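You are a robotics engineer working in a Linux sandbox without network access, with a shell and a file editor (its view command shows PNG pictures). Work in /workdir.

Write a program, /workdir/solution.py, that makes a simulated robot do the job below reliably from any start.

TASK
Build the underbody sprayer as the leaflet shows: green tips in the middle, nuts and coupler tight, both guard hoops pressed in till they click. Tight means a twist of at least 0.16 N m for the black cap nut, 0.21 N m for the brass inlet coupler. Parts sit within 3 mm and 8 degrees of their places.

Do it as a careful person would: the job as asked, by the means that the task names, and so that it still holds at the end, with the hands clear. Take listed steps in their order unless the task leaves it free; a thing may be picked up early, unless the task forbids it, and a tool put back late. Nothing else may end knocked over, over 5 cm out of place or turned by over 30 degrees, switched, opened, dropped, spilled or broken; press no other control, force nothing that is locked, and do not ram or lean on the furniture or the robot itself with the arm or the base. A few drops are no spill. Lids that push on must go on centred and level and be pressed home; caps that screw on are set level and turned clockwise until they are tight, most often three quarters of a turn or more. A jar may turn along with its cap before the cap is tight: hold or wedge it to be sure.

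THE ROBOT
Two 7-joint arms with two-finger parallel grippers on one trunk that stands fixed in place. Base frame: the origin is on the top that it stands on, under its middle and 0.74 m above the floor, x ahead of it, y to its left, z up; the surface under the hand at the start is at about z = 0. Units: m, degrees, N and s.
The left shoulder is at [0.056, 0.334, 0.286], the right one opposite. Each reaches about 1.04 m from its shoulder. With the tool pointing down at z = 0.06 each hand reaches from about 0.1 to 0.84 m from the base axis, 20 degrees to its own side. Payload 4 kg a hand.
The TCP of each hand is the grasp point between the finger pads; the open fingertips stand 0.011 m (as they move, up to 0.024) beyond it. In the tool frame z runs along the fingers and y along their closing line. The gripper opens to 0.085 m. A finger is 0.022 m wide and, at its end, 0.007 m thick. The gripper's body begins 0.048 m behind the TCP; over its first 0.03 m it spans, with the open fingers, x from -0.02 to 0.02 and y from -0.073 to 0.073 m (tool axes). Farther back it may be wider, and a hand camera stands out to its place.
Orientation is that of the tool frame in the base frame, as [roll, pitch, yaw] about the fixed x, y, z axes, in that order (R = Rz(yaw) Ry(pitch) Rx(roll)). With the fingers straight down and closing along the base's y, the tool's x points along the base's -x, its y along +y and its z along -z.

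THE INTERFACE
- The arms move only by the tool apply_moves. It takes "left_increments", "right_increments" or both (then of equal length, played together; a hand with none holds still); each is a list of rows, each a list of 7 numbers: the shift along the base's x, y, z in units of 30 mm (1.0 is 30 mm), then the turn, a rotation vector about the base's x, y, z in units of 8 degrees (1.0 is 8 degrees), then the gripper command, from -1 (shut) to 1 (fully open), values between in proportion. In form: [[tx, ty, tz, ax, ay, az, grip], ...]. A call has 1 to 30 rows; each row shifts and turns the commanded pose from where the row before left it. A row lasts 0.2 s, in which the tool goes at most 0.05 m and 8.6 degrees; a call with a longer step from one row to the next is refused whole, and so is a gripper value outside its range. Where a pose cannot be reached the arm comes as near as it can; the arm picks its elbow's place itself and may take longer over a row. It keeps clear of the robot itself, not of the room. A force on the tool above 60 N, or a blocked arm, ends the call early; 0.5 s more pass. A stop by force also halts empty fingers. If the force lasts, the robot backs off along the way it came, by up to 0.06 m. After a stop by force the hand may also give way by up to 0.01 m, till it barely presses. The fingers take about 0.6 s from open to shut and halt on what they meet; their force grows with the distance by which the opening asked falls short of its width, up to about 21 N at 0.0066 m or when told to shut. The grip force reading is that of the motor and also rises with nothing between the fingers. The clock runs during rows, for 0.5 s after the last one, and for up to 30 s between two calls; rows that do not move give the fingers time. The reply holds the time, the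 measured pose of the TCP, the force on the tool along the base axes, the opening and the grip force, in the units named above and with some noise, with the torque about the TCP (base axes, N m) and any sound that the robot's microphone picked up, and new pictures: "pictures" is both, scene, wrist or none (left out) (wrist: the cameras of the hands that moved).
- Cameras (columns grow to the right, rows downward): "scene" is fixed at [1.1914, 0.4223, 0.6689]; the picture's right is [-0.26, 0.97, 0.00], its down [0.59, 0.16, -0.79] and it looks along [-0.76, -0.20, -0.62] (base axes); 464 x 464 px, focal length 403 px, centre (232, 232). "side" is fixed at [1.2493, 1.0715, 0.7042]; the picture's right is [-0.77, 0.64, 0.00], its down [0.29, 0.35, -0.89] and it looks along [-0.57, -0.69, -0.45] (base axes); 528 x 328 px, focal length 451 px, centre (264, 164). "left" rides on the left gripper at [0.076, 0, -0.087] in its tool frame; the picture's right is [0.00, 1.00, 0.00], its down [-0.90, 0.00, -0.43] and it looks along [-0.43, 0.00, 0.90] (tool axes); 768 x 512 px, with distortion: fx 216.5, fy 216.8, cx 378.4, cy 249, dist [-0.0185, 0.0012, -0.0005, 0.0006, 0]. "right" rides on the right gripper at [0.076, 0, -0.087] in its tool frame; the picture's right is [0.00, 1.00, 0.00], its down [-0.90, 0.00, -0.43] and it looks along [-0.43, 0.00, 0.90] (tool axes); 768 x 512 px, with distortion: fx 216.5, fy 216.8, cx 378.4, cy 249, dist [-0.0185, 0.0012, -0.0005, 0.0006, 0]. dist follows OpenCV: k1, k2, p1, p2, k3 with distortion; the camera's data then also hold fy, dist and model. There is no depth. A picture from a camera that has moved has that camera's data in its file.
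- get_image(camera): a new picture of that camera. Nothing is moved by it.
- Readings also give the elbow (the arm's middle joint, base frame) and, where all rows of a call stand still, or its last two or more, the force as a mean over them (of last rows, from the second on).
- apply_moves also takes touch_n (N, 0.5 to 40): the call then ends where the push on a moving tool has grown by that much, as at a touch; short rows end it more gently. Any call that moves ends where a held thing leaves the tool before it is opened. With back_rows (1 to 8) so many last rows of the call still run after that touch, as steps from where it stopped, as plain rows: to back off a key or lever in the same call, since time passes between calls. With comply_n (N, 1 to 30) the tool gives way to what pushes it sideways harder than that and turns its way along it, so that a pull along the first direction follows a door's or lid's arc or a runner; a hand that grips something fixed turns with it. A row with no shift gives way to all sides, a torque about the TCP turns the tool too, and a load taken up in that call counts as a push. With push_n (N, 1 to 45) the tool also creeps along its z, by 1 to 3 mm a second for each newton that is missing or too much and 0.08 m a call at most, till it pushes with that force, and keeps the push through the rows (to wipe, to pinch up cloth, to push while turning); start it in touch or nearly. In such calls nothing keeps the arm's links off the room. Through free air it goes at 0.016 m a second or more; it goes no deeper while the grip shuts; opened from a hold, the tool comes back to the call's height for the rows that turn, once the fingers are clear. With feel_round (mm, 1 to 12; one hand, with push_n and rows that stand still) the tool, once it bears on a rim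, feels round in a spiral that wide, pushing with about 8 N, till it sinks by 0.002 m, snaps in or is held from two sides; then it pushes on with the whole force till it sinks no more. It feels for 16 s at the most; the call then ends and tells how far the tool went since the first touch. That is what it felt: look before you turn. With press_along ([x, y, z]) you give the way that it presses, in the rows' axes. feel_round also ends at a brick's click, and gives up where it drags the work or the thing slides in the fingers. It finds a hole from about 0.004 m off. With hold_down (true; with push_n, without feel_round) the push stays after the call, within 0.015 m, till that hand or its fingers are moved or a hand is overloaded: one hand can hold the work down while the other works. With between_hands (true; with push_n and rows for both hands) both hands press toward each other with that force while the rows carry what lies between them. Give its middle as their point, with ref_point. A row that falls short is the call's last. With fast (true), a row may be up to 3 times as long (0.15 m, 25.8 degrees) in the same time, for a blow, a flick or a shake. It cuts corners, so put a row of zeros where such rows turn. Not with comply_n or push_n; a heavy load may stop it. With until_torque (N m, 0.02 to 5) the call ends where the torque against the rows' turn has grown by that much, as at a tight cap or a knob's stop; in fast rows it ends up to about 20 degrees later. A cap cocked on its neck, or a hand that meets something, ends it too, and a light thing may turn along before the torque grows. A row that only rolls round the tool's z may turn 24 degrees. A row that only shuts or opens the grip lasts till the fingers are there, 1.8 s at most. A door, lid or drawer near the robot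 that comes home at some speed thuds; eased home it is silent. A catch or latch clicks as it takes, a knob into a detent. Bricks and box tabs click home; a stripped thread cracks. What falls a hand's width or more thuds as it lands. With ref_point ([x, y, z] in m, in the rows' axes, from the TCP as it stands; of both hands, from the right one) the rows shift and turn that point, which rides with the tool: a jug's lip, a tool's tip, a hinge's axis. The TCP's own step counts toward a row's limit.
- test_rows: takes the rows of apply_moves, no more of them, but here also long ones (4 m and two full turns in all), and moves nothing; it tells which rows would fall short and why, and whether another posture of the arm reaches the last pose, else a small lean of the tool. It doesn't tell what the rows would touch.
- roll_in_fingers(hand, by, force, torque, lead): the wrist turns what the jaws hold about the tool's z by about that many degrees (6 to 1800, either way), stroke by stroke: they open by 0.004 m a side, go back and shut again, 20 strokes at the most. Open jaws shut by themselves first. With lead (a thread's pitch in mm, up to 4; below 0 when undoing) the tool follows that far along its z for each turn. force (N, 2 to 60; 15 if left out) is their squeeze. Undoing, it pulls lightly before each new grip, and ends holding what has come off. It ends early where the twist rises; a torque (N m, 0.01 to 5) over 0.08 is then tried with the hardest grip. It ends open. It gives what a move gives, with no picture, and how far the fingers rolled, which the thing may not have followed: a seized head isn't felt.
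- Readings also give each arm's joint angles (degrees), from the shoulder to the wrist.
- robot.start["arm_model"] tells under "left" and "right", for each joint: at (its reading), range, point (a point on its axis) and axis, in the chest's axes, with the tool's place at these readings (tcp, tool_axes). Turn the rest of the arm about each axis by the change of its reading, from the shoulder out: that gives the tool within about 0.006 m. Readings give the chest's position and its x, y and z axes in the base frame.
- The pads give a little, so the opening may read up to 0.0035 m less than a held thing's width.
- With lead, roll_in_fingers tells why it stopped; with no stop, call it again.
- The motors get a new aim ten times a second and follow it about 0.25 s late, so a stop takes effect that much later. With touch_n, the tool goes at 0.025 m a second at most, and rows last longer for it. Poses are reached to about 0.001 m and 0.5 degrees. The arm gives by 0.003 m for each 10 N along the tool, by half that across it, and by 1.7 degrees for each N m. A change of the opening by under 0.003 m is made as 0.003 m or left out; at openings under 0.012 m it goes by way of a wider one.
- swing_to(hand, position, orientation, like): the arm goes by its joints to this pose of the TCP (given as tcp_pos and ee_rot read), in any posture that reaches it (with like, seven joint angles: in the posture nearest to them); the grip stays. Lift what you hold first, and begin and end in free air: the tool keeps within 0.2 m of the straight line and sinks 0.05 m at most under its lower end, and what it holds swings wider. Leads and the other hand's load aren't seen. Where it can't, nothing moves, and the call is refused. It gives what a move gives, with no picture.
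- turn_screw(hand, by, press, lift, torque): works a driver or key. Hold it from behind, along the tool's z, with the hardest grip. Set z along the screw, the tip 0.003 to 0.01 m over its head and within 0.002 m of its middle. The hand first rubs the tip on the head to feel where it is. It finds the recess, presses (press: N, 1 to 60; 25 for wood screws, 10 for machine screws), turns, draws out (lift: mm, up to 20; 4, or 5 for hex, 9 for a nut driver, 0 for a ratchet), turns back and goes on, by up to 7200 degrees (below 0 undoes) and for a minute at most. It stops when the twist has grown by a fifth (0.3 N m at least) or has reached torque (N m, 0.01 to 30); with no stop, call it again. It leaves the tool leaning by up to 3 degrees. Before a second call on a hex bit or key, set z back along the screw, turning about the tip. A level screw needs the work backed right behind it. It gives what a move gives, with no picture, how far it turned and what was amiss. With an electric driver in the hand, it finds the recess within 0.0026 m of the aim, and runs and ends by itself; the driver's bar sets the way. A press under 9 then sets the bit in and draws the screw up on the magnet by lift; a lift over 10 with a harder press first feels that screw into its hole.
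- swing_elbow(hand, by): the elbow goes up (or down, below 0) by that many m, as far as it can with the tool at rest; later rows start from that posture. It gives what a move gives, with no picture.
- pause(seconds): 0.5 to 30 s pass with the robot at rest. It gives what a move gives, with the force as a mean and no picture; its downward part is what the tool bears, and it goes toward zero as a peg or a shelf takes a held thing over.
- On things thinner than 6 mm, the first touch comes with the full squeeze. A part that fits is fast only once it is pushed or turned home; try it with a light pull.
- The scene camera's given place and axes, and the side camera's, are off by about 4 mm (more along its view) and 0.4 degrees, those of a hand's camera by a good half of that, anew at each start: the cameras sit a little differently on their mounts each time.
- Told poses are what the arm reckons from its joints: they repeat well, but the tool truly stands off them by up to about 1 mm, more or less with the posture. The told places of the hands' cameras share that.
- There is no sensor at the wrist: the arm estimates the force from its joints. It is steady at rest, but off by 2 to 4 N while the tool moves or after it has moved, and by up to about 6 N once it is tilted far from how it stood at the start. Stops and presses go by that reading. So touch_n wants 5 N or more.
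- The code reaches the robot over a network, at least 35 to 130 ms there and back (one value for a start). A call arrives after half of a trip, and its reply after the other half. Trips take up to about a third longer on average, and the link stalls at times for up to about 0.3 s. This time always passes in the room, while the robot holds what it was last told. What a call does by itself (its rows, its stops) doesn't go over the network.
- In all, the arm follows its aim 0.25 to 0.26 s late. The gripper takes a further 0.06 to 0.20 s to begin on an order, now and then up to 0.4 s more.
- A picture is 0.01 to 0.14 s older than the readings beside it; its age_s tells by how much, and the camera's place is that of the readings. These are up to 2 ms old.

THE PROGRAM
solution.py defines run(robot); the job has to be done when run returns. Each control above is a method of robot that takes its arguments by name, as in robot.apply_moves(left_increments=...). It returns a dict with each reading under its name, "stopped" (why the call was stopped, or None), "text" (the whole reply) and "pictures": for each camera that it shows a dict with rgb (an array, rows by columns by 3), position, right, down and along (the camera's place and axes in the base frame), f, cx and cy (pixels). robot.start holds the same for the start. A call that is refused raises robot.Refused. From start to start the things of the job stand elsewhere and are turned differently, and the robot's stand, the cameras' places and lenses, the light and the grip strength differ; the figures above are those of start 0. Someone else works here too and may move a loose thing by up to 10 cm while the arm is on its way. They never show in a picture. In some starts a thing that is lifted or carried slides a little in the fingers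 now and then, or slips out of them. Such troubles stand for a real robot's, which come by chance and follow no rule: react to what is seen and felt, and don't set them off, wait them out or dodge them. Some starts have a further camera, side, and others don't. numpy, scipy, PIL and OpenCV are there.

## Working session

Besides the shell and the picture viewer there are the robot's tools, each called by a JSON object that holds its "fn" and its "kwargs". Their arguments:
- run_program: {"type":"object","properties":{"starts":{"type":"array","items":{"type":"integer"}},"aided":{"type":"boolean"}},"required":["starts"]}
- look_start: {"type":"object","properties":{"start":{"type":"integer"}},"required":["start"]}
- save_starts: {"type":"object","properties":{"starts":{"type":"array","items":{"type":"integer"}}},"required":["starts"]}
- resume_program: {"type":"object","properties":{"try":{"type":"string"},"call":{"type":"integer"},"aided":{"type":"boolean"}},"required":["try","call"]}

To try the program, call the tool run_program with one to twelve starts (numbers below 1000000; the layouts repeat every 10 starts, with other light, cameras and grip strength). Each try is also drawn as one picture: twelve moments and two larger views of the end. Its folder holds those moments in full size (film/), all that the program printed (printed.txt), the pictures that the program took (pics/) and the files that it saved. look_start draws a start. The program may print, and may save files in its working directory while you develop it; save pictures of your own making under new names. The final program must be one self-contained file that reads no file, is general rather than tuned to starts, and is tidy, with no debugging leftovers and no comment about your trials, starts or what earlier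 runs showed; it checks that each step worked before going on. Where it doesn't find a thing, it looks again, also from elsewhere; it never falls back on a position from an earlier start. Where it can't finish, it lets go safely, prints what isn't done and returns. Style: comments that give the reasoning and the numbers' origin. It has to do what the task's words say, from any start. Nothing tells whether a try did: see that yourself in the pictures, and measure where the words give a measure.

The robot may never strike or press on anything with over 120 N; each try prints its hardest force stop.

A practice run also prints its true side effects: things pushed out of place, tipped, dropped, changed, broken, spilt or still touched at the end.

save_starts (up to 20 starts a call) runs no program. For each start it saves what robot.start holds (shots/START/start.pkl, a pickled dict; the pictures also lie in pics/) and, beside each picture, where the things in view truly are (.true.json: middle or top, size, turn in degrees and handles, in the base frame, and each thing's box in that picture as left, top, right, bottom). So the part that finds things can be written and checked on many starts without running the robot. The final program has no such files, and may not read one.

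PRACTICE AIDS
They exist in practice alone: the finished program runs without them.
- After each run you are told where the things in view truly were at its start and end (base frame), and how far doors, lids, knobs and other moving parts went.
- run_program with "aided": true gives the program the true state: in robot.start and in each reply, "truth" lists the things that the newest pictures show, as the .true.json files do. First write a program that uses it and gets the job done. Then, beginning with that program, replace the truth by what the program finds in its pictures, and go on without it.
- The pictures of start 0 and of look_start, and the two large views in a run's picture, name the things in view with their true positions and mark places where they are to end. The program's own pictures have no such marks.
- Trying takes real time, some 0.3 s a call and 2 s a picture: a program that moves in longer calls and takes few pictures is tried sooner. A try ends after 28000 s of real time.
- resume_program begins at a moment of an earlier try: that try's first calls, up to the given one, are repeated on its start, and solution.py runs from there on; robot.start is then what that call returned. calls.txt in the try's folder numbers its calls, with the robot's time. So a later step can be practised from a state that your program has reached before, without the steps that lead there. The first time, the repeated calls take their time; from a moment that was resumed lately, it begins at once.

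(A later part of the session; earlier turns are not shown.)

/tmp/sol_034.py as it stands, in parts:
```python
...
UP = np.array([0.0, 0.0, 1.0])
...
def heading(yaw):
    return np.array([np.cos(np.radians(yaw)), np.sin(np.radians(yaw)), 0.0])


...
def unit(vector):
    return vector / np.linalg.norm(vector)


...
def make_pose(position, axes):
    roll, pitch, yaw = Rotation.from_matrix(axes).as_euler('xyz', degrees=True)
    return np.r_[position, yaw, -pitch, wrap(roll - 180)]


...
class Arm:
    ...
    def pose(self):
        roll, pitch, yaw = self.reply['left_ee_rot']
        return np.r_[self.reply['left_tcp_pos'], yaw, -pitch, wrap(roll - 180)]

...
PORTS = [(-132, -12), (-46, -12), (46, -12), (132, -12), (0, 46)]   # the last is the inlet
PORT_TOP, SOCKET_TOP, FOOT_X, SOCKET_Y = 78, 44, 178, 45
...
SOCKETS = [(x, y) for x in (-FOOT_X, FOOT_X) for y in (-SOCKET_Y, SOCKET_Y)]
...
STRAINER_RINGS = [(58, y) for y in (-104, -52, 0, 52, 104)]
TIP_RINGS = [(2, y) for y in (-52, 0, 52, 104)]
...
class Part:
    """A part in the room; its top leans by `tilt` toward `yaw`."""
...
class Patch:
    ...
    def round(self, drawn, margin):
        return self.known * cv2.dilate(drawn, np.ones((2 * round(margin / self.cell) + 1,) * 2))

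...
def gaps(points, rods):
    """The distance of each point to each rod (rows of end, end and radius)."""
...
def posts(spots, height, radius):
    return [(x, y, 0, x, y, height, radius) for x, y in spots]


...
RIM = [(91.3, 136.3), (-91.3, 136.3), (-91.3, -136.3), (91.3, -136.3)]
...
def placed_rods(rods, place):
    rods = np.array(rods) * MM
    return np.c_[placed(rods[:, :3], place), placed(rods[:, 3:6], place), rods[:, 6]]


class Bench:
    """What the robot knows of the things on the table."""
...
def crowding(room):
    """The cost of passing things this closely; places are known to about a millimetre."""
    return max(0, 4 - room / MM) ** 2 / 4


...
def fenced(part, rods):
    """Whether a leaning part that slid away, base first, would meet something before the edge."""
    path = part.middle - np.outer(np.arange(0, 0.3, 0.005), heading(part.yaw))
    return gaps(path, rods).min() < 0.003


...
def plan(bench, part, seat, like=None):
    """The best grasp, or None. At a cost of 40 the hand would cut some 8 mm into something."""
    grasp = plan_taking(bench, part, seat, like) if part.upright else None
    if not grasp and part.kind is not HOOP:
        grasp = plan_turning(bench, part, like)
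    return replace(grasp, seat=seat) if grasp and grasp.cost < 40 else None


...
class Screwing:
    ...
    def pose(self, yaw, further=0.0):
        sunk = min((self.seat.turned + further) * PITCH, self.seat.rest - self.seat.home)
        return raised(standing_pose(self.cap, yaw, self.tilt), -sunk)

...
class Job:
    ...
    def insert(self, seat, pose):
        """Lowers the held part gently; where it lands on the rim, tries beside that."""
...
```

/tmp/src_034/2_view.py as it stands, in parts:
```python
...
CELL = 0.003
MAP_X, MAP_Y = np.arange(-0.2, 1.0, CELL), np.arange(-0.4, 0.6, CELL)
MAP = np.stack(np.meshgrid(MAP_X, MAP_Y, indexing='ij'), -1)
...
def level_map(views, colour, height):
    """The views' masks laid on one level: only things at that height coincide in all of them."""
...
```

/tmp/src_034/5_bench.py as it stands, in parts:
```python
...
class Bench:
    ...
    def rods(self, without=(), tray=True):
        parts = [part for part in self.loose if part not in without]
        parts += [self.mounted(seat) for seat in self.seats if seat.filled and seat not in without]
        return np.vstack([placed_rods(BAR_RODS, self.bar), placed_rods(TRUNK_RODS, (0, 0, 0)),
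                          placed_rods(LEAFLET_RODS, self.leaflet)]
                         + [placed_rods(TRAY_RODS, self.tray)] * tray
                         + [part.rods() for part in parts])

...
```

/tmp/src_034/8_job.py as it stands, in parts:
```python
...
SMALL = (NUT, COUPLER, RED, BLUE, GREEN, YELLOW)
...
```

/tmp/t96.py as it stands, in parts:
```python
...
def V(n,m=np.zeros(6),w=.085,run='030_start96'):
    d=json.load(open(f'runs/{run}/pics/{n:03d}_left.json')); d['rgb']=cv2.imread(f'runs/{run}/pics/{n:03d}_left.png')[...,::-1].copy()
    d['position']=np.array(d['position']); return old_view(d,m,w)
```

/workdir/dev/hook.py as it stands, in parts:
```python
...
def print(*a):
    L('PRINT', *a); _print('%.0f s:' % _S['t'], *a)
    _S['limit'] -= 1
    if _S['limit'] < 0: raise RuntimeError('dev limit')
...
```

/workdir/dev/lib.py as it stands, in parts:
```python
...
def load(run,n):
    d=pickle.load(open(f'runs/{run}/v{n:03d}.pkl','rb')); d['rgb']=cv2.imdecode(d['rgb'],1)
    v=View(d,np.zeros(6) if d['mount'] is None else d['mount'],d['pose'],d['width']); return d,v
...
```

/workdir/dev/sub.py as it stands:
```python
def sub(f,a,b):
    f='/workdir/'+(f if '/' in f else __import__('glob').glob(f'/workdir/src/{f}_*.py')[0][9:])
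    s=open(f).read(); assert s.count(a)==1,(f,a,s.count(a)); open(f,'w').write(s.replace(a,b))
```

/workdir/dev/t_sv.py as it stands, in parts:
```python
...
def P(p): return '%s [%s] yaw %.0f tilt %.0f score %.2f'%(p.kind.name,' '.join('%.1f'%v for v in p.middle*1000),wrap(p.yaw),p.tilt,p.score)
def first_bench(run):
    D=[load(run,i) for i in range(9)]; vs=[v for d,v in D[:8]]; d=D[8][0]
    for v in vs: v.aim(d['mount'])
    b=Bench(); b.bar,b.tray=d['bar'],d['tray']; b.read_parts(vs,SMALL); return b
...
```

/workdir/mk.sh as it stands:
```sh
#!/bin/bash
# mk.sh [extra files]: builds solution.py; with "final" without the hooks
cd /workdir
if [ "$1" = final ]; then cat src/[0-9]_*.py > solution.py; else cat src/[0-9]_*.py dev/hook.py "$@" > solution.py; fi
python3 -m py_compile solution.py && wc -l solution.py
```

View /workdir/v/t156.png

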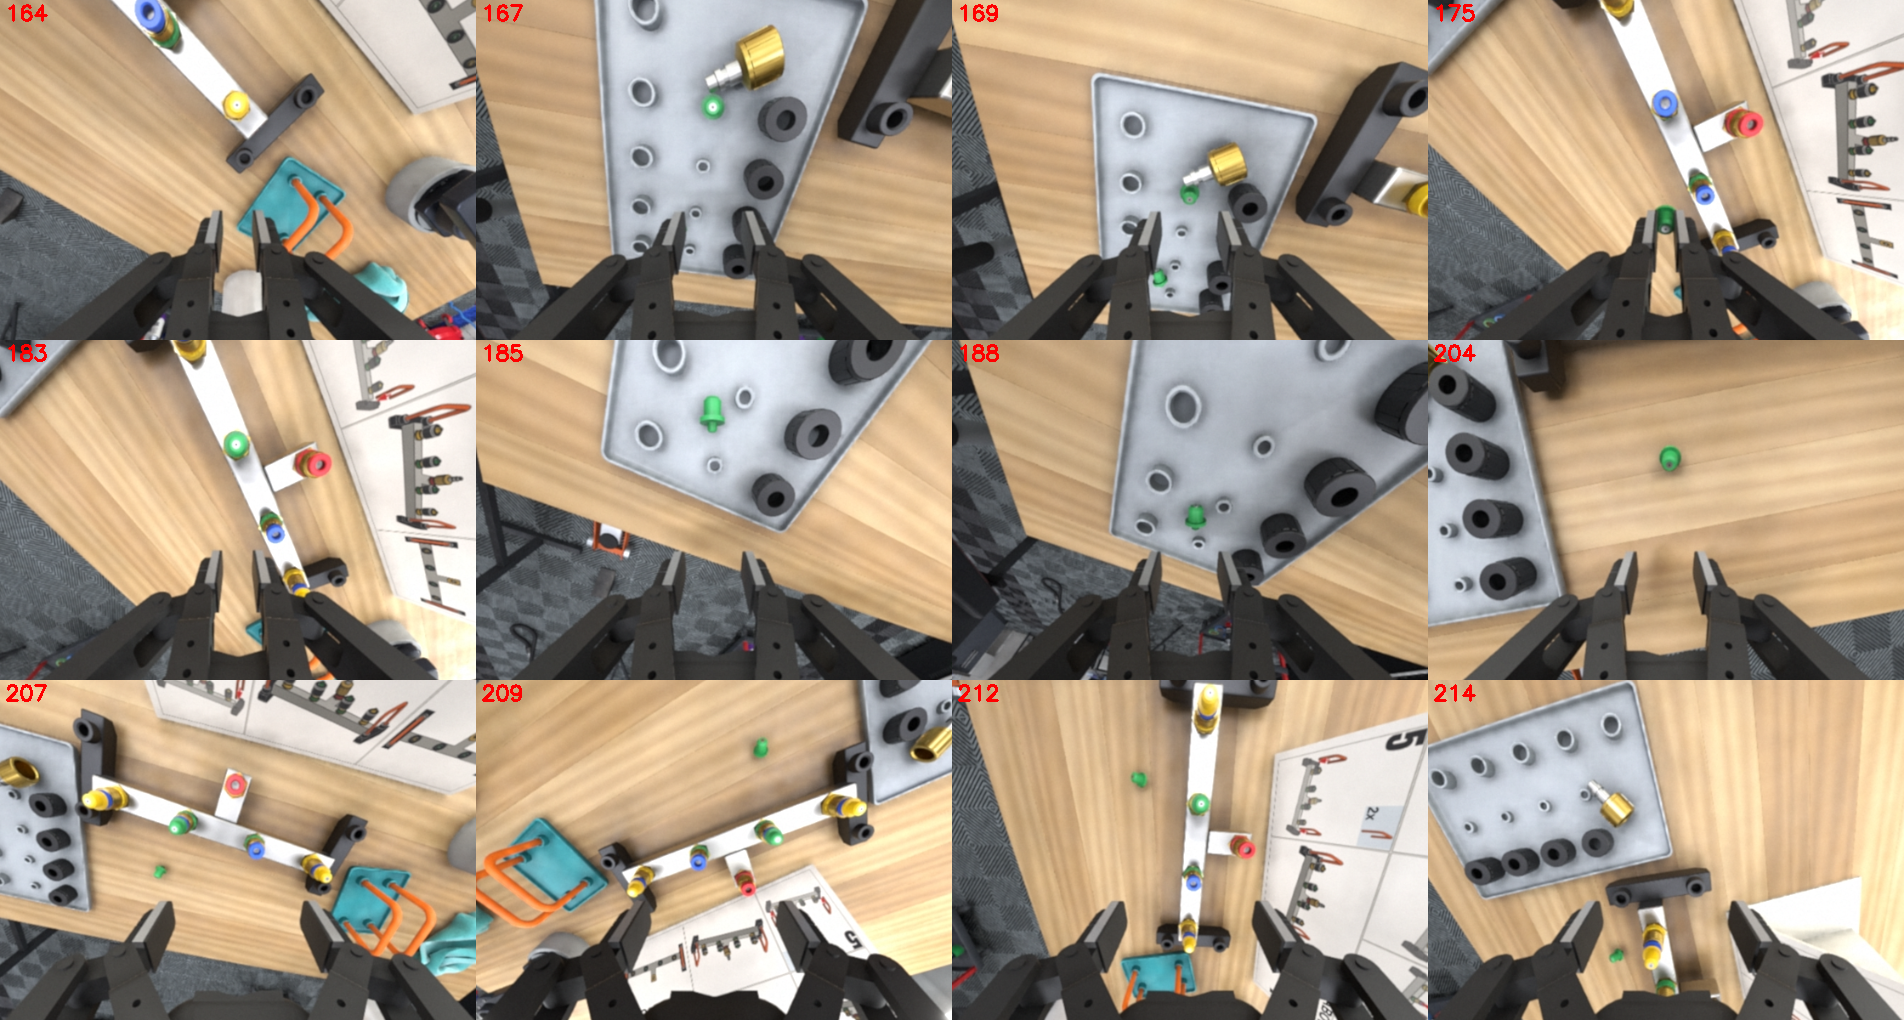

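```bash
cd /workdir; ls -t dev | head -20; cat dev/lib.py | head -60; ls -t /tmp/*.py | head; grep -l plan_turning dev/*.py /tmp/*.py | head; grep -n "fenced" src/*.py
```

```text
x_res.py
t_flip.py
x_96.py
t_sv.py
t_id2.py
t_id.py
x_mix.py
ends.py
t_route.py
t_nut.py
t_empty.py
t_ins.py
t_caps.py
x_hoops.py
mkh.sh
t_fuzz2.py
t_fuzz.py
hook.py
t_port.py
t_scores.py
import sys,glob,pickle,time
sys.path[:0]=['dev','.']
import numpy as np
np.set_printoptions(precision=3,suppress=True,linewidth=200)
from geo import tile,dots
_src=''.join(open(f).read() for f in sorted(glob.glob('src/[0-9]_*.py')))
open('/tmp/_all.py','w').write(_src)
exec(compile(_src,'/tmp/_all.py','exec'))
def pics(run,pat='m*'): return [pickle.load(open(f,'rb')) for f in sorted(glob.glob(f'{run}/{pat}.pkl'))]
def grey3(m): return np.dstack([np.clip(m*255,0,255).astype(np.uint8)]*3)
def truths(P):
    T={}
    for p in P:
        for t in p['truth'] or []: T[(t['name'],tuple(t['centre']))]=t
    return list(T.values())

def old_view(p,m,w=.085):
    C=np.array([p['right'],p['down'],p['along']]).T; T=np.array([[0,1,0],[-.9026,0,-.4305],[-.4305,0,.9026]]).T
    R=Rotation.from_matrix(C@T.T).as_matrix(); return View(p,m,make_pose(p['position']-R@CAMERA,R),w)

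def load(run,n):
    d=pickle.load(open(f'runs/{run}/v{n:03d}.pkl','rb')); d['rgb']=cv2.imdecode(d['rgb'],1)
    v=View(d,np.zeros(6) if d['mount'] is None else d['mount'],d['pose'],d['width']); return d,v
def crop(v,pt,half=40,z=6,img=None,pts=None,col=(255,0,0)):
    c=v.project(np.asarray(pt,float)).round().astype(int); img=v.picture['rgb'] if img is None else img
    im=cv2.copyMakeBorder(img,half,half,half,half,0)[c[1]:c[1]+2*half,c[0]:c[0]+2*half]
    im=cv2.resize(im,None,fx=z,fy=z,interpolation=cv2.INTER_CUBIC)
    if pts is not None:
        for q in (v.project(pts)-c+half+.5)*z-.5: cv2.circle(im,tuple(int(round(x)) for x in q),1,col,-1)
    return im
def save(name,ims,cols=3):
    h=max(i.shape[0] for i in ims); w=max(i.shape[1] for i in ims)
    ims=[cv2.copyMakeBorder(i,0,h-i.shape[0],0,w-i.shape[1],0) for i in ims]
    while len(ims)%cols: ims.append(ims[0]*0)
    cv2.imwrite('v/'+name+'.png',np.vstack([np.hstack(ims[i:i+cols]) for i in range(0,len(ims),cols)])[...,::-1])
/tmp/tr.py
/tmp/sol_034.py
/tmp/_all.py
/tmp/g.py
/tmp/f.py
/tmp/t96.py
/tmp/sol_030.py
/tmp/stop.py
/tmp/sol_028.py
/tmp/a.py
/tmp/_all.py
/tmp/sol_028.py
/tmp/sol_030.py
/tmp/sol_034.py
src/6_plan.py:148:def fenced(part, rods):
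src/6_plan.py:168:            cost += crowding(room - 0.004) + 1.5 * (0 < tilt < 90 and not fenced(goal, rods))
```

```bash
cd /workdir; cat /tmp/t96.py | head -40; cat /tmp/f.py | head -50; cat /tmp/g.py | head -40; cat dev/x_96.py; ls runs/028_start* -d; ls runs/028_start76 2>/dev/null | head -5; cat dev/hook.py | head -60
```

```text
exec(open('dev/lib.py').read())
import json
def V(n,m=np.zeros(6),w=.085,run='030_start96'):
    d=json.load(open(f'runs/{run}/pics/{n:03d}_left.json')); d['rgb']=cv2.imread(f'runs/{run}/pics/{n:03d}_left.png')[...,::-1].copy()
    d['position']=np.array(d['position']); return old_view(d,m,w)
exec(open('dev/t_flip.py').read().split("if __name__")[0])
for f in sys.argv[1:]:
    out=[]
    for run,n,p,v0,v1,t in nut_cases(f):
        if not p.upright: continue
        r=[[np.median(v.sample(v.light,v.project(p.at(.025)+r*circle()))) for r in(.0105,.0143)] for v in (v0,v1)]; r=np.array(r)
        out.append('%s%.2f/%.2f'%('*' if t>90 else '',*(r[:,0]/r[:,1])))
    print(f[5:17],' '.join(out),flush=True)
exec(open('dev/t_sv.py').read().split("if __name__")[0])
import types
O=types.ModuleType('O'); sys.modules['O']=O; exec(open('/tmp/sol_030.py').read(),O.__dict__)
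K={k.name:k for k in O.SMALL}
def G(g): return 'None' if not g else '%s c%.1f %s'%(np.r_[g.pose[:3]*1000,g.pose[3:]].round(),g.cost,g.goal and P(g.goal)[-48:-11])
for run in sys.argv[1:]:
    b=first_bench(run); o=O.Bench(); o.bar,o.tray,o.leaflet,o.top,o.room=b.bar,b.tray,b.leaflet,b.top,b.room
    o.loose=[O.Part(K[p.kind.name],p.middle,p.yaw,p.tilt,p.score) for p in b.loose]; same=0
    for fam in 'strainer','tip',('nut','coupler'):
        for p,q in zip(b.loose,o.loose):
            if p.kind.family not in fam: continue
            i=next(i for i,s in enumerate(b.seats) if s.kind is p.kind)
            g,h=G(plan(b,p,b.seats[i])),G(O.plan(o,q,o.seats[i]))
            if g!=h: print(run,P(p),'\n    new',g,'\n    old',h,flush=True)
            else: same+=1
        for B in b,o:
            B.loose=[p for p in B.loose if p.kind.family not in fam]
            for s in B.seats:
                if s.kind.family in fam: s.filled=s.done=True
    print(run,'same',same,flush=True)
def _run(robot):
    job = Job(robot); b = job.bench
    for s in b.steps[0] + [b.steps[1][i] for i in (0, 1, 3)]: s.filled = s.done = True
    b.steps = b.steps[:2]
    job.arm.get_ready(); job.build(); job.withdraw()
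    _print([s.done for s in b.steps[1]])
runs/028_start71
runs/028_start72
runs/028_start73
runs/028_start74
runs/028_start75
runs/028_start76
runs/028_start78
runs/028_start79
runs/028_start80
runs/028_start86
runs/028_start87
runs/028_start88
calls.txt
film
film.png
log.txt
pics


# ======== development hooks
import pickle as _pk, time as _time, traceback as _tb
np.set_printoptions(precision=4, suppress=True, linewidth=250)
_log = open('log.txt', 'w'); _S = {'n': 0, 't': 0, 'calls': 0}
_print = print
def L(*a):
    _log.write('%6.1f ' % _S['t'] + ' '.join(str(b) for b in a) + '\n'); _log.flush()
_S['limit'] = 10
def print(*a):
    L('PRINT', *a); _print('%.0f s:' % _S['t'], *a)
    _S['limit'] -= 1
    if _S['limit'] < 0: raise RuntimeError('dev limit')
def _mm(p): return ' '.join('%.1f' % v for v in np.asarray(p) * ([1000] * 3 + [1] * 3)[:len(p)])
def _part(p): return '%s [%s] yaw %.0f tilt %.0f score %.2f' % (p.kind.name, _mm(p.middle), wrap(p.yaw), p.tilt, p.score)
def _grasp(g): return 'None' if not g else '%s pose [%s] open %.1f cost %.1f' % (_part(g.part), _mm(g.pose), g.opening * 1000, g.cost) + (' -> %s tool %s' % (_part(g.goal), make_pose(np.zeros(3), g.axes)[3:].round()) if g.goal else '')
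class _Robot:
    def __init__(s, r): s.r = r; s.start = r.start; s.Refused = r.Refused
    def __getattr__(s, name):
        f = getattr(s.r, name)
        def call(**kw):
            _S['calls'] += 1
            r = f(**kw)
            if name == 'get_image':
                _S['truth'] = r.get('truth'); return r
            _S['t'] = r['time_s']; e = r['left_ee_rot']
            rows = kw.get('left_increments', [])
            extra = [l for l in r['text'].split('\n') if not l.startswith(('left', 'right', 'chest', 'time_s', 'truth', 'stopped', 'pictures')) and l.strip()]
            L('  #%d' % _S['calls'], name[:5], len(rows), {k: v for k, v in kw.items() if 'incr' not in k} or '', 'p [%s]' % _mm([*r['left_tcp_pos'], e[2], -e[1], wrap(e[0] - 180)]), 'F', r['left_ft_force'], 'Mz', r['left_moment'][2], 'w %.1f' % (r['left_grip_width'] * 1000), 'J', [round(j) for j in r['left_joint angles']], 'ez %.2f' % r['left_elbow'][2], ('STOP ' + r['stopped'][:110]) if r['stopped'] else '', ' | '.join(x[:160] for x in extra if not (r['stopped'] and r['stopped'][:30] in x)))
            return r
        return call
def _wrap(owner, name, after=None, before=None):
    g = globals(); f = getattr(owner, name) if owner else g[name]
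    def w(*a, **k):
        if before: before(*a, **k)
        r = f(*a, **k)
        if after: after(r, *a, **k)
        return r
    setattr(owner, name, w) if owner else g.__setitem__(name, w)
def _saveview(v, job):
    d = dict(v.picture); d.update(pose=job.arm.pose, width=job.arm.width, mount=job.mount, truth=_S.get('truth'), inside=job.inside if job.held else None, held=job.held.part.kind.name if job.held else None, bar=job.bench.bar, tray=job.bench.tray)
    d['rgb'] = cv2.imencode('.png', d['rgb'])[1]
    _pk.dump(d, open('v%03d.pkl' % _S['n'], 'wb')); L('VIEW', _S['n']); _S['n'] += 1
    if job.held and job.bench.top is not None:
        ax = rot(*job.arm.pose[3:]); mid = job.arm.pose[:3] + ax @ job.inside; tr = ''
        c = [t for t in _S.get('truth') or [] if job.held.part.kind.family in t['name']]
        if c:
            t = min(c, key=lambda t: np.linalg.norm(t['centre'] - mid))
            p0 = job.held.part; half = {'strainer': .0155, 'tip': .011, 'nut': .0125, 'coupler': .026, 'hoop': .049}[p0.kind.family]
            ctr = job.arm.pose[:3] + ax @ (job.inside + (p0.at(half) - p0.middle) @ rot(*job.held.pose[3:]))
            tr = 'TRUE off %s tilt %s' % (_mm((t['centre'] - ctr) @ rot(job.arm.pose[3])), t['tilt'])
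        if job.held.part.upright:
            p = replace(job.held.part, middle=mid, yaw=job.held.part.yaw + job.arm.pose[3] - job.held.pose[3])
            _, f = _fit(p, [Patch(v, p.kind, p.middle, job.bench.top)], p.at(0)[2])
            L('INHAND', p.kind.name, 'shift', _mm((f.middle - p.middle) @ rot(job.arm.pose[3])), 'score %.2f' % f.score, tr)
_fit = fit_part
_wrap(Job, 'view', _saveview)
_wrap(Job, 'survey', lambda r, j, *a: [L('SURVEY bar', j.bench.bar, 'tray', j.bench.tray, 'leaflet', j.bench.leaflet, 'mount', j.mount)] + [L('   ', _part(p)) for p in j.bench.loose])
_wrap(Job, 'take', before=lambda j, g: L('TAKE', _grasp(g), 'for', g.seat.spot))
```

```bash
cd /workdir; cat > /tmp/ed.py <<'E'
import sys; sys.path.insert(0,'dev')
from sub import sub
sub('5','''BAR_RODS = ([(-165, -12, 38, 165, -12, 38, 17), (0, 0, 38, 0, 60, 38, 17)]
            + [(x, -66, 17, x, 66, 17, 17) for x in (-FOOT_X, FOOT_X)]
            + posts(SOCKETS, SOCKET_TOP, 11.5) + posts(PORTS, 66, 15) + posts(PORTS, PORT_TOP, 11))
''','''TUBE_RODS = [(-165, -12, 38, 165, -12, 38, 17), (0, 0, 38, 0, 60, 38, 17)]
FEET_RODS = [(x, -66, 17, x, 66, 17, 17) for x in (-FOOT_X, FOOT_X)]
BAR_RODS = (TUBE_RODS + FEET_RODS + posts(SOCKETS, SOCKET_TOP, 11.5)
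            + posts(PORTS, 66, 15) + posts(PORTS, PORT_TOP, 11))
''')
sub('5','''TRAY_RODS = ([(*a, z, *b, z, 1.6) for a, b in zip(RIM, RIM[1:] + RIM) for z in (3, 7, 10.6)]
             + posts(STRAINER_RINGS, 16, 10.3) + posts(TIP_RINGS, 11.5, 6.3))
''','''RIM_RODS = [(*a, z, *b, z, 1.6) for a, b in zip(RIM, RIM[1:] + RIM) for z in (3, 7, 10.6)]
TRAY_RODS = RIM_RODS + posts(STRAINER_RINGS, 16, 10.3) + posts(TIP_RINGS, 11.5, 6.3)
''')
sub('6','''def fenced(part, rods):
    """Whether a leaning part that slid away, base first, would meet something before the edge."""
    path = part.middle - np.outer(np.arange(0, 0.3, 0.005), heading(part.yaw))
    return gaps(path, rods).min() < 0.003
''','''def straying(bench, part):
    """The cost of where a leaning part would end up if it slid away, base first.

    The tray's rim and the bar's feet stop it in the open, the better the more squarely it meets
    them. Otherwise it goes over the table's edge, or under the tube where no finger gets at it.
    """
    way = -heading(part.yaw)
    path = part.middle + np.outer(np.arange(0, 0.3, 0.004), way)
    walls = np.vstack([placed_rods(RIM_RODS, bench.tray), placed_rods(FEET_RODS, bench.bar)])
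    met = np.argwhere(gaps(path, walls) < 0.003)
    if not len(met):
        return 3.0
    step, wall = met[0]
    if gaps(path[:step + 1] + 0.028 * UP, placed_rods(TUBE_RODS, bench.bar)).min() < 0.015:
        return 3.0
    return 3.0 * (unit(walls[wall, 3:6] - walls[wall, :3]) @ way) ** 2
''')
sub('6','''            cost += crowding(room - 0.004) + 1.5 * (0 < tilt < 90 and not fenced(goal, rods))
''','''            cost += crowding(room - 0.004) + (straying(bench, goal) if 0 < tilt < 90 else 0)
''')
E
python3 /tmp/ed.py; cat > /tmp/h.py <<'E'
exec(open('dev/t_sv.py').read().split("if __name__")[0])
import types
O=types.ModuleType('O'); sys.modules['O']=O; exec(open('/tmp/sol_034.py').read(),O.__dict__)
K={k.name:k for k in O.SMALL}
def G(g): return 'None' if not g else '%s c%.1f -> %s tool %s'%(np.r_[g.pose[:3]*1000,g.pose[3:]].round(),g.cost,g.goal and P(g.goal)[-48:-11],g.goal and make_pose(np.zeros(3),g.axes)[3:].round())
for run in sys.argv[1:]:
    b=first_bench(run); pickle.dump((b.bar,b.tray,b.leaflet,b.top,b.room,[(p.kind.name,p.middle,p.yaw,p.tilt) for p in b.loose]),open(f'/tmp/b_{run}.pkl','wb'))
    o=O.Bench(); o.bar,o.tray,o.leaflet,o.top,o.room=b.bar,b.tray,b.leaflet,b.top,b.room
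    o.loose=[O.Part(K[p.kind.name],p.middle,p.yaw,p.tilt,p.score) for p in b.loose]
    for B in b,o:
        B.loose=[p for p in B.loose if p.kind.family!='strainer']
        for s in B.steps[0]: s.filled=s.done=True
    for p,q in zip(b.loose,o.loose):
        if p.kind.family!='tip' or p.tilt<80: continue
        i=next(i for i,s in enumerate(b.seats) if s.kind is p.kind); t=time.time()
        g=plan(b,p,b.seats[i]); t=time.time()-t; h=O.plan(o,q,o.seats[i])
        print(run,P(p),'%.1fs'%t,'\n    new',G(g),'stray %.1f'%straying(b,g.goal),'\n    old',G(h),'stray %.1f'%straying(b,h.goal),flush=True)
E
(timeout 200 python3 /tmp/h.py 028_start76 028_start71 > /tmp/h1.txt 2>&1 & timeout 200 python3 /tmp/h.py 028_start74 028_start78 > /tmp/h2.txt 2>&1; wait); cat /tmp/h1.txt /tmp/h2.txt
```

```text
028_start76 green tip [738.7 241.6 12.3] yaw -66 tilt 105 score 0.84 3.0s 
    new [738. 242.  36. -66.  -0.   0.] c9.6 -> p [544.0 248.0 10.3] yaw -100 tilt 42 tool [-100.   63.   -0.] stray 3.0 
    old [737. 237.  34. -65. -18.   8.] c7.8 -> tip [520.0 248.0 10.3] yaw 79 tilt 42 tool [79. 45.  0.] stray 3.0
028_start71 green tip [732.5 242.9 12.3] yaw -63 tilt 105 score 0.84 2.0s 
    new [729. 249.  30. -63.  -0.   0.] c9.4 ->  tip [448.0 56.0 8.3] yaw 54 tilt 105 tool [54. -0.  0.] stray 3.0 
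    old [729. 249.  30. -63.  -0.   0.] c9.4 ->  tip [448.0 56.0 8.3] yaw 54 tilt 105 tool [54. -0.  0.] stray 3.0
028_start78 green tip [712.9 186.7 12.3] yaw -100 tilt 105 score 0.83 4.1s 
    new [711. 178.  30.  80.  36.   0.] c4.2 -> p [472.0 104.0 10.3] yaw -179 tilt 42 tool [  1. -27.   0.] stray 0.0 
    old [711. 178.  30.  80.  36.   0.] c4.2 -> p [472.0 104.0 10.3] yaw -179 tilt 42 tool [  1. -27.   0.] stray 0.0
```

```bash
cd /workdir; cat > /tmp/k.py <<'E'
exec(open('/tmp/t96.py').read())
T=dict(zip((204,207,209,212,214,216,218,220,223,225,227,229,231,233,236,239,241),(311.4,315.8,320.5,323.2,326,327.9,329.6,338.8,340.6,342.6,344.5,346.4,348.1,354,358.1,362.8,365.6)))
for n,t in T.items():
    v=V(n,run='034_start156'); m=level_map([v],'green',.011)
    m=m*((MAP[...,0]>.44)&(MAP[...,0]<.6)&(MAP[...,1]>.085)&(MAP[...,1]<.3))
    k,l,s,c=cv2.connectedComponentsWithStats((m>.5).astype(np.uint8))
    print(n,t,[(round(MAP_X[0]+c[i][1]*CELL,4),round(MAP_Y[0]+c[i][0]*CELL,4),int(s[i,4])) for i in range(1,k) if s[i,4]>6])
E
python3 /tmp/k.py | sed 's/np.float64//g'; grep -h -E "TAKE.*tilt 42 score [0-9.]+ tool" runs/028_*/log.txt runs/023_*/log.txt runs/026_*/log.txt | cut -c1-230 | head -30
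```

```text
204 311.4 [((0.5069), (0.1979), 29)]
207 315.8 [((0.4807), (0.1003), 53), ((0.5011), (0.183), 32)]
209 320.5 [((0.4967), (0.1701), 31)]
212 323.2 [((0.4952), (0.1597), 32)]
214 326 [((0.4956), (0.1486), 34)]
216 327.9 [((0.4954), (0.1436), 30)]
218 329.6 []
220 338.8 []
223 340.6 [((0.4758), (0.1041), 26)]
225 342.6 [((0.4789), (0.0986), 19)]
227 344.5 [((0.4477), (0.0944), 20)]
229 346.4 [((0.4666), (0.0916), 14), ((0.4965), (0.1146), 71)]
231 348.1 [((0.5073), (0.0955), 41)]
233 354 [((0.4729), (0.089), 7), ((0.4776), (0.1019), 7), ((0.501), (0.0873), 9)]
236 358.1 [((0.4615), (0.0886), 14), ((0.4723), (0.1188), 58)]
239 362.8 [((0.4769), (0.1002), 8)]
241 365.6 [((0.4547), (0.0961), 53)]
 305.9 TAKE green tip [472.0 80.0 8.3] yaw -147 tilt 105 score 0.00 pose [464.8 75.3 26.2 33.1 36.0 0.0] open 28.6 cost 3.6 -> green tip [448.0 56.0 10.3] yaw 174 tilt 42 score 0.00 tool [ -6. -27.   0.] for (46, -12)
 271.8 TAKE yellow tip [714.7 278.4 12.3] yaw -87 tilt 105 score 0.80 pose [715.1 269.8 30.2 92.6 36.0 0.0] open 28.6 cost 4.3 -> yellow tip [544.0 272.0 10.3] yaw 173 tilt 42 score 0.00 tool [ -7. -27.   0.] for (132, -12)
 349.4 TAKE green tip [738.4 241.6 12.3] yaw -67 tilt 105 score 0.85 pose [738.2 242.2 35.6 -66.7 -0.0 0.0] open 28.6 cost 6.5 -> green tip [544.0 272.0 10.3] yaw -97 tilt 42 score 0.00 tool [-97.  63.   0.] for (46, -12)
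 281.7 TAKE green tip [712.9 186.7 12.3] yaw -100 tilt 105 score 0.83 pose [711.4 178.2 30.2 79.7 36.0 0.0] open 28.6 cost 4.4 -> green tip [472.0 104.0 10.3] yaw -179 tilt 42 score 0.00 tool [  1. -27.   0.] for (-46, -12)
 271.1 TAKE green tip [738.0 240.9 12.3] yaw -66 tilt 105 score 0.87 pose [738.9 238.7 30.1 -66.2 -0.0 0.0] open 23.6 cost 6.2 -> green tip [544.0 248.0 10.3] yaw -100 tilt 42 score 0.00 tool [-100.   63.   -0.] for (46, -12)
 271.1 TAKE green tip [713.5 185.5 12.3] yaw -100 tilt 105 score 0.83 pose [712.1 177.5 30.8 80.4 42.0 0.0] open 28.6 cost 4.3 -> green tip [472.0 104.0 10.3] yaw -179 tilt 42 score 0.00 tool [  1. -21.   0.] for (-46, -12)
 303.7 TAKE green tip [472.0 80.0 8.3] yaw -147 tilt 105 score 0.00 pose [464.8 75.3 26.2 33.1 36.0 0.0] open 28.6 cost 3.6 -> green tip [448.0 56.0 10.3] yaw 174 tilt 42 score 0.00 tool [ -6. -27.   0.] for (46, -12)
 290.6 TAKE yellow tip [714.4 279.7 12.3] yaw -89 tilt 105 score 0.78 pose [714.6 271.6 30.8 91.2 42.0 0.0] open 28.6 cost 3.9 -> yellow tip [544.0 272.0 10.3] yaw 173 tilt 42 score 0.00 tool [ -7. -21.   0.] for (132, -12)
 258.1 TAKE green tip [738.7 243.1 12.3] yaw -66 tilt 105 score 0.86 pose [738.5 243.7 35.6 -65.5 -0.0 0.0] open 28.6 cost 6.6 -> green tip [544.0 248.0 10.3] yaw -100 tilt 42 score 0.00 tool [-100.   63.   -0.] for (46, -12)
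 297.5 TAKE green tip [711.1 183.0 12.3] yaw -100 tilt 105 score 0.80 pose [709.6 174.5 30.2 79.5 36.0 0.0] open 28.6 cost 4.0 -> green tip [472.0 104.0 10.3] yaw -179 tilt 42 score 0.00 tool [  1. -27.   0.] for (-46, -12)
```

```bash
cd /workdir; cat > /tmp/ed.py <<'E'
import sys; sys.path.insert(0,'dev')
from sub import sub
sub('6','''def straying(bench, part):
    """The cost of where a leaning part would end up if it slid away, base first.

    The tray's rim and the bar's feet stop it in the open, the better the more squarely it meets
    them. Otherwise it goes over the table's edge, or under the tube where no finger gets at it.
    """
''','''def straying(bench, part):
    """How badly a tip would end up if it slid away, base first, from 0 to 1.

    The tray's rim and the bar's feet stop it in the open, the better the more squarely it meets
    them. Otherwise it goes over the table's edge, or under the tube where no finger gets at it.
    """
    if part.kind.family != 'tip' or part.upright:
        return 0
''')
sub('6','''    if not len(met):
        return 3.0
''','''    if not len(met):
        return 1
''')
sub('6','''< 0.015:
        return 3.0
    return 3.0 * (unit(''','''< 0.015:
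        return 1
    return (unit(''')
sub('6','''(straying(bench, goal) if 0 < tilt < 90 else 0)''','''7 * straying(bench, goal)''')
E
python3 /tmp/ed.py; cat > /tmp/h2.py <<'E'
exec(open('dev/t_sv.py').read().split("if __name__")[0])
import os
K={k.name:k for k in SMALL}
def G(g): return 'None' if not g else '%s c%.1f -> %s tool %s'%(np.r_[g.pose[:3]*1000,g.pose[3:]].round(),g.cost,g.goal and P(g.goal)[-48:-11],g.goal and make_pose(np.zeros(3),g.axes)[3:].round())
for run in sys.argv[1:]:
    f=f'/tmp/b_{run}.pkl'
    if not os.path.exists(f):
        b=first_bench(run); pickle.dump((b.bar,b.tray,b.leaflet,b.top,b.room,[(p.kind.name,p.middle,p.yaw,p.tilt) for p in b.loose]),open(f,'wb'))
    b=Bench(); b.bar,b.tray,b.leaflet,b.top,b.room,l=pickle.load(open(f,'rb'))
    b.loose=[Part(K[n],*r) for n,*r in l if 'strainer' not in n]
    for s in b.steps[0]: s.filled=s.done=True
    for p in list(b.loose):
        if p.kind.family!='tip' or p.tilt<80: continue
        seat=next(s for s in b.seats if s.kind is p.kind); print(run,P(p))
        for _ in range(5):
            t=time.time(); g=plan(b,p,seat); t=time.time()-t
            print('    %.1fs'%t,G(g),g and g.goal and 'stray %.2f'%straying(b,g.goal),flush=True)
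            if not g or not g.goal: break
            b.loose.remove(p); p=g.goal; b.loose.append(p)
            if p.tilt==42:
                q=replace(p); b.loose.remove(p); rods=b.rods()
                for i in range(300):
                    if gaps(q.middle[None],rods).min()<0.0075: break
                    q.middle=q.middle-heading(q.yaw)*.001
                b.loose.append(q); print('        crept',i,P(q),G(plan(b,q,seat)),flush=True); b.loose.remove(q); b.loose.append(p)
E
cat > /tmp/m.py <<'E'
import cv2,numpy as np,glob,json
R='runs/034_start153/'
fs=sorted(glob.glob(R+'pics/*_left.png')); ims=[]
for f in fs[44:68]:
    im=cv2.resize(cv2.imread(f)[20:400,140:620],None,fx=0.66,fy=0.66); cv2.putText(im,f[-12:-9],(5,20),0,.7,(0,0,255),2); ims.append(im)
cv2.imwrite('v/t153.png',np.vstack([np.hstack(ims[i:i+6]) for i in range(0,len(ims),6)]))
E
python3 /tmp/m.py; (timeout 200 python3 /tmp/h2.py 028_start76 028_start71 > /tmp/h1.txt 2>&1 & timeout 200 python3 /tmp/h2.py 028_start73 028_start78 > /tmp/h2.txt 2>&1; wait); cat /tmp/h1.txt /tmp/h2.txt
```

```text
028_start76 green tip [738.7 241.6 12.3] yaw -66 tilt 105 score 0.00
    6.0s [735. 250.  30. 114.  -0.   0.] c10.0 -> ip [544.0 248.0 8.3] yaw 170 tilt 105 tool [-10.  -0.   0.] stray 0.03
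    1.3s [536. 250.  26. -10.  36.   0.] c3.3 -> ip [544.0 248.0 10.3] yaw 170 tilt 42 tool [-10. -27.   0.] stray 0.03
        crept 77 green tip [619.8 234.3 10.3] yaw 170 tilt 42 score 0.00 [604. 237.  28. -10.  42.   0.] c1.6 -> tip [520.0 224.0 11.0] yaw 166 tilt 0 tool [-14.  -0.   0.]
    1.0s [529. 251.  28. -10.  42.   0.] c1.5 -> tip [520.0 224.0 11.0] yaw 166 tilt 0 tool [-14.  -0.   0.] stray 0.00
    0.4s [520. 224.  36. -10.   0.   0.] c0.0 -> None tool None None
028_start71 green tip [732.5 242.9 12.3] yaw -63 tilt 105 score 0.00
    6.3s [729. 250.  30. 117.  -6.   0.] c9.8 -> tip [448.0 56.0 8.3] yaw 174 tilt 105 tool [-6. -6.  0.] stray 0.01
    1.7s [440.  57.  23.  -6.  60.   0.] c3.0 -> tip [448.0 56.0 10.3] yaw 174 tilt 42 tool [-6. -3.  0.] stray 0.01
        crept 107 green tip [554.4 45.1 10.3] yaw 174 tilt 42 score 0.00 [540.  47.  30.  -6.  18.   0.] c3.8 ->  tip [472.0 80.0 11.0] yaw 148 tilt 0 tool [-32. -24.   0.]
    1.1s [432.  58.  28.  -6.  42.   0.] c1.7 ->  tip [472.0 80.0 11.0] yaw 148 tilt 0 tool [-32.  -0.   0.] stray 0.00
    0.4s [472.  80.  36. -30.   0.   0.] c0.0 -> None tool None None
028_start73 yellow tip [714.3 278.6 15.2] yaw 0 tilt 180 score 0.00
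    3.0s [712. 293.  27. -80.  60.   0.] c10.5 -> ip [544.0 272.0 8.3] yaw 173 tilt 105 tool [ -7. -15.   0.] stray 0.03
    1.5s [535. 273.  26.  -7.  36.   0.] c3.3 -> ip [544.0 272.0 10.3] yaw 173 tilt 42 tool [ -7. -27.   0.] stray 0.03
        crept 76 yellow tip [619.4 262.2 10.3] yaw 173 tilt 42 score 0.00 [604. 264.  28.  -7.  42.   0.] c1.6 -> tip [520.0 248.0 11.0] yaw 169 tilt 0 tool [-11.  -0.   0.]
    1.3s [528. 274.  28.  -7.  42.   0.] c1.5 -> tip [520.0 248.0 11.0] yaw 169 tilt 0 tool [-11.  -0.   0.] stray 0.00
    0.3s [520. 248.  36. -10.   0.   0.] c0.0 -> None tool None None
028_start78 green tip [712.9 186.7 12.3] yaw -100 tilt 105 score 0.00
    2.6s [711. 178.  30.  80.  36.   0.] c4.2 -> p [472.0 104.0 10.3] yaw -179 tilt 42 tool [  1. -27.   0.] stray 0.00
        crept 148 green tip [620.0 105.6 10.3] yaw -179 tilt 42 score 0.00 [604. 105.  28.   1.  42.   0.] c1.6 -> tip [472.0 104.0 11.0] yaw 151 tilt 0 tool [-29.   0.   0.]
    0.7s [456. 104.  28.   1.  42.   0.] c1.7 -> tip [472.0 104.0 11.0] yaw 151 tilt 0 tool [-29.   0.   0.] stray 0.00
    0.2s [472. 104.  36. -30.   0.   0.] c0.0 -> None tool None None
```

View /workdir/v/t153.png

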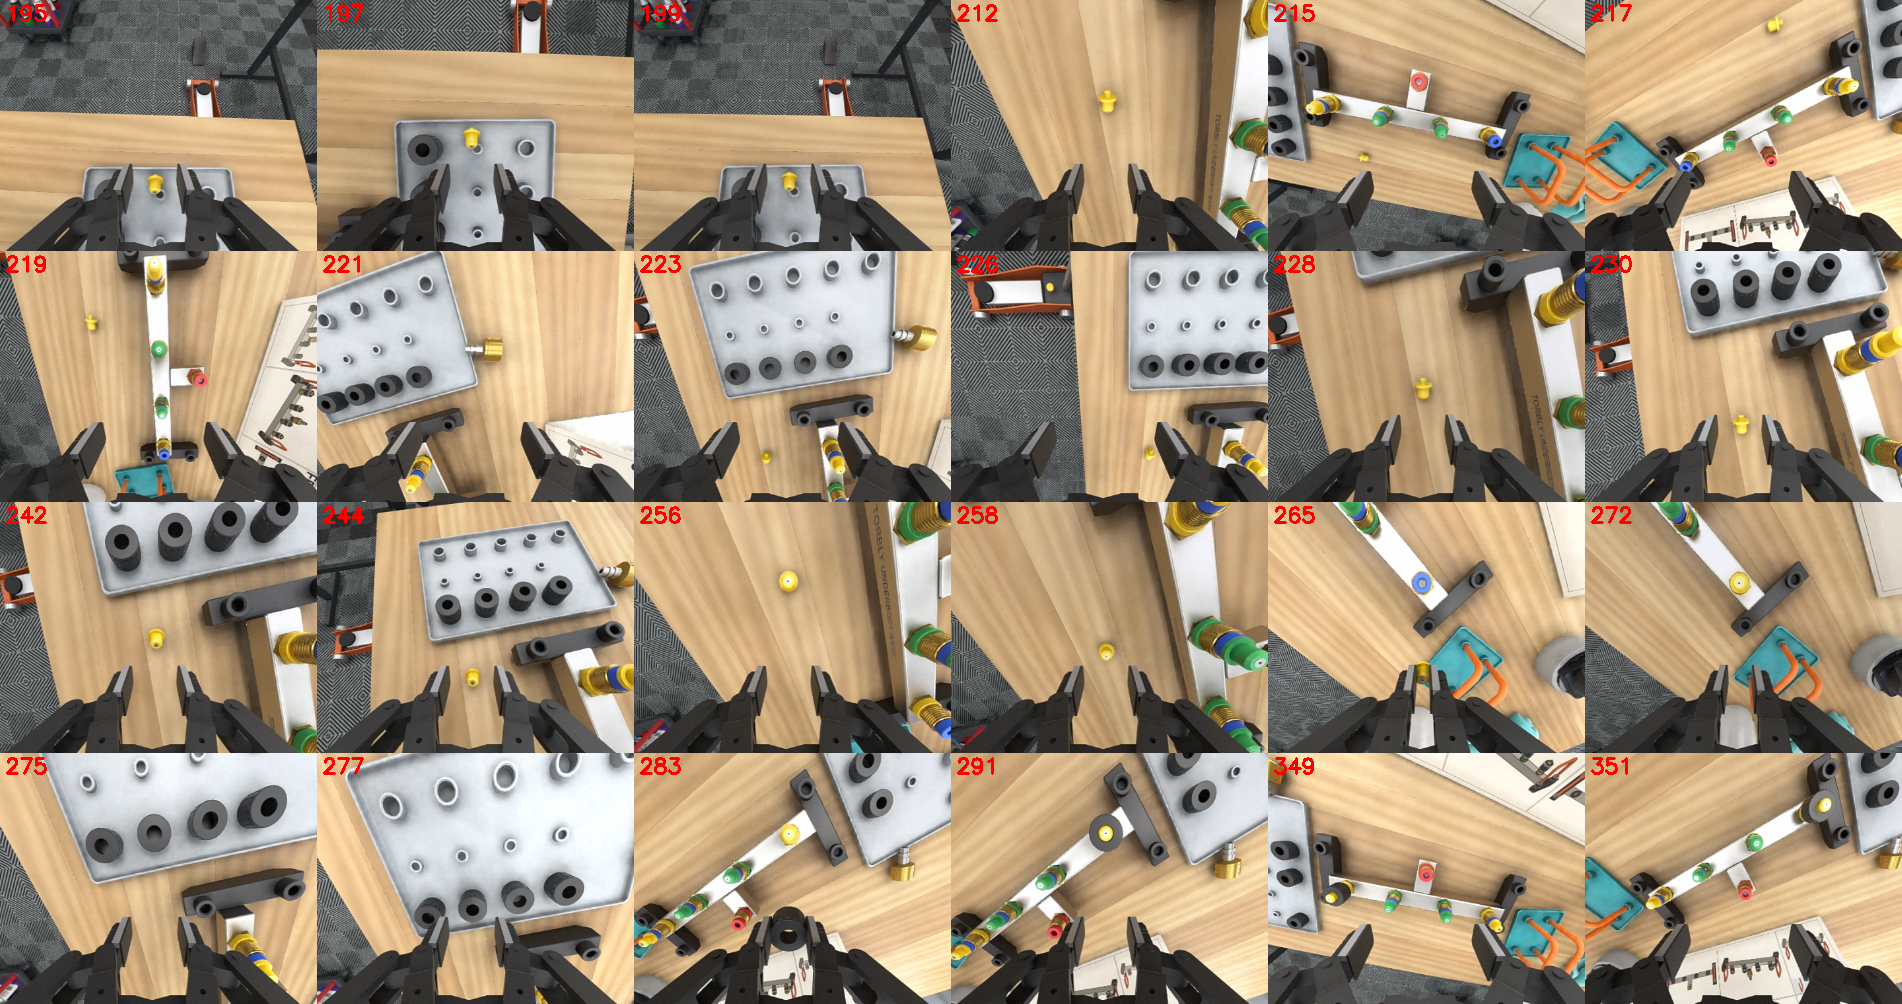

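```bash
cd /workdir; cat > /tmp/ed.py <<'E'
import sys; sys.path.insert(0,'dev')
from sub import sub
sub('6','''    """How badly a tip would end up if it slid away, base first, from 0 to 1.

    The tray's rim and the bar's feet stop it in the open, the better the more squarely it meets
    them. Otherwise it goes over the table's edge, or under the tube where no finger gets at it.
    """
''','''    """The cost of where a tip that does not stand would end up if it slid away, base first.

    The tray's rim and the bar's feet stop it in the open, the better the more squarely it meets
    them. Otherwise it goes over the table's edge, or under the tube where no finger gets at it.
    That costs just under the 8 of one more go, so that a tip is not laid down over and over.
    """
''')
sub('6','''    if not len(met):
        return 1
''','''    if not len(met):
        return 7
''')
sub('6','''< 0.015:
        return 1
    return (unit(''','''< 0.015:
        return 7
    return 7 * (unit(''')
sub('6','''7 * straying(bench, goal)''','''straying(bench, goal)''')
E
python3 /tmp/ed.py; ./mk.sh final; awk 'length>100' solution.py; diff /tmp/sol_034.py solution.py; timeout 100 python3 /tmp/h2.py 028_start76
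```

```text
1750 solution.py
819,821c819,822
< BAR_RODS = ([(-165, -12, 38, 165, -12, 38, 17), (0, 0, 38, 0, 60, 38, 17)]
<             + [(x, -66, 17, x, 66, 17, 17) for x in (-FOOT_X, FOOT_X)]
<             + posts(SOCKETS, SOCKET_TOP, 11.5) + posts(PORTS, 66, 15) + posts(PORTS, PORT_TOP, 11))
---
> TUBE_RODS = [(-165, -12, 38, 165, -12, 38, 17), (0, 0, 38, 0, 60, 38, 17)]
> FEET_RODS = [(x, -66, 17, x, 66, 17, 17) for x in (-FOOT_X, FOOT_X)]
> BAR_RODS = (TUBE_RODS + FEET_RODS + posts(SOCKETS, SOCKET_TOP, 11.5)
>             + posts(PORTS, 66, 15) + posts(PORTS, PORT_TOP, 11))
823,824c824,825
< TRAY_RODS = ([(*a, z, *b, z, 1.6) for a, b in zip(RIM, RIM[1:] + RIM) for z in (3, 7, 10.6)]
<              + posts(STRAINER_RINGS, 16, 10.3) + posts(TIP_RINGS, 11.5, 6.3))
---
> RIM_RODS = [(*a, z, *b, z, 1.6) for a, b in zip(RIM, RIM[1:] + RIM) for z in (3, 7, 10.6)]
> TRAY_RODS = RIM_RODS + posts(STRAINER_RINGS, 16, 10.3) + posts(TIP_RINGS, 11.5, 6.3)
1160,1163c1161,1179
< def fenced(part, rods):
<     """Whether a leaning part that slid away, base first, would meet something before the edge."""
<     path = part.middle - np.outer(np.arange(0, 0.3, 0.005), heading(part.yaw))
<     return gaps(path, rods).min() < 0.003
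---
> def straying(bench, part):
>     """The cost of where a tip that does not stand would end up if it slid away, base first.
> 
>     The tray's rim and the bar's feet stop it in the open, the better the more squarely it meets
>     them. Otherwise it goes over the table's edge, or under the tube where no finger gets at it.
>     That costs just under the 8 of one more go, so that a tip is not laid down over and over.
>     """
>     if part.kind.family != 'tip' or part.upright:
>         return 0
>     way = -heading(part.yaw)
>     path = part.middle + np.outer(np.arange(0, 0.3, 0.004), way)
>     walls = np.vstack([placed_rods(RIM_RODS, bench.tray), placed_rods(FEET_RODS, bench.bar)])
>     met = np.argwhere(gaps(path, walls) < 0.003)
>     if not len(met):
>         return 7
>     step, wall = met[0]
>     if gaps(path[:step + 1] + 0.028 * UP, placed_rods(TUBE_RODS, bench.bar)).min() < 0.015:
>         return 7
>     return 7 * (unit(walls[wall, 3:6] - walls[wall, :3]) @ way) ** 2
1180c1196
<             cost += crowding(room - 0.004) + 1.5 * (0 < tilt < 90 and not fenced(goal, rods))
---
>             cost += crowding(room - 0.004) + straying(bench, goal)
028_start76 green tip [738.7 241.6 12.3] yaw -66 tilt 105 score 0.00
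    4.6s [735. 250.  30. 114.  -0.   0.] c10.0 -> ip [544.0 248.0 8.3] yaw 170 tilt 105 tool [-10.  -0.   0.] stray 0.23
    0.9s [536. 250.  26. -10.  36.   0.] c3.3 -> ip [544.0 248.0 10.3] yaw 170 tilt 42 tool [-10. -27.   0.] stray 0.23
        crept 77 green tip [619.8 234.3 10.3] yaw 170 tilt 42 score 0.00 [604. 237.  28. -10.  42.   0.] c1.6 -> tip [520.0 224.0 11.0] yaw 166 tilt 0 tool [-14.  -0.   0.]
    0.7s [529. 251.  28. -10.  42.   0.] c1.5 -> tip [520.0 224.0 11.0] yaw 166 tilt 0 tool [-14.  -0.   0.] stray 0.00
    0.2s [520. 224.  36. -10.   0.   0.] c0.0 -> None tool None None
```

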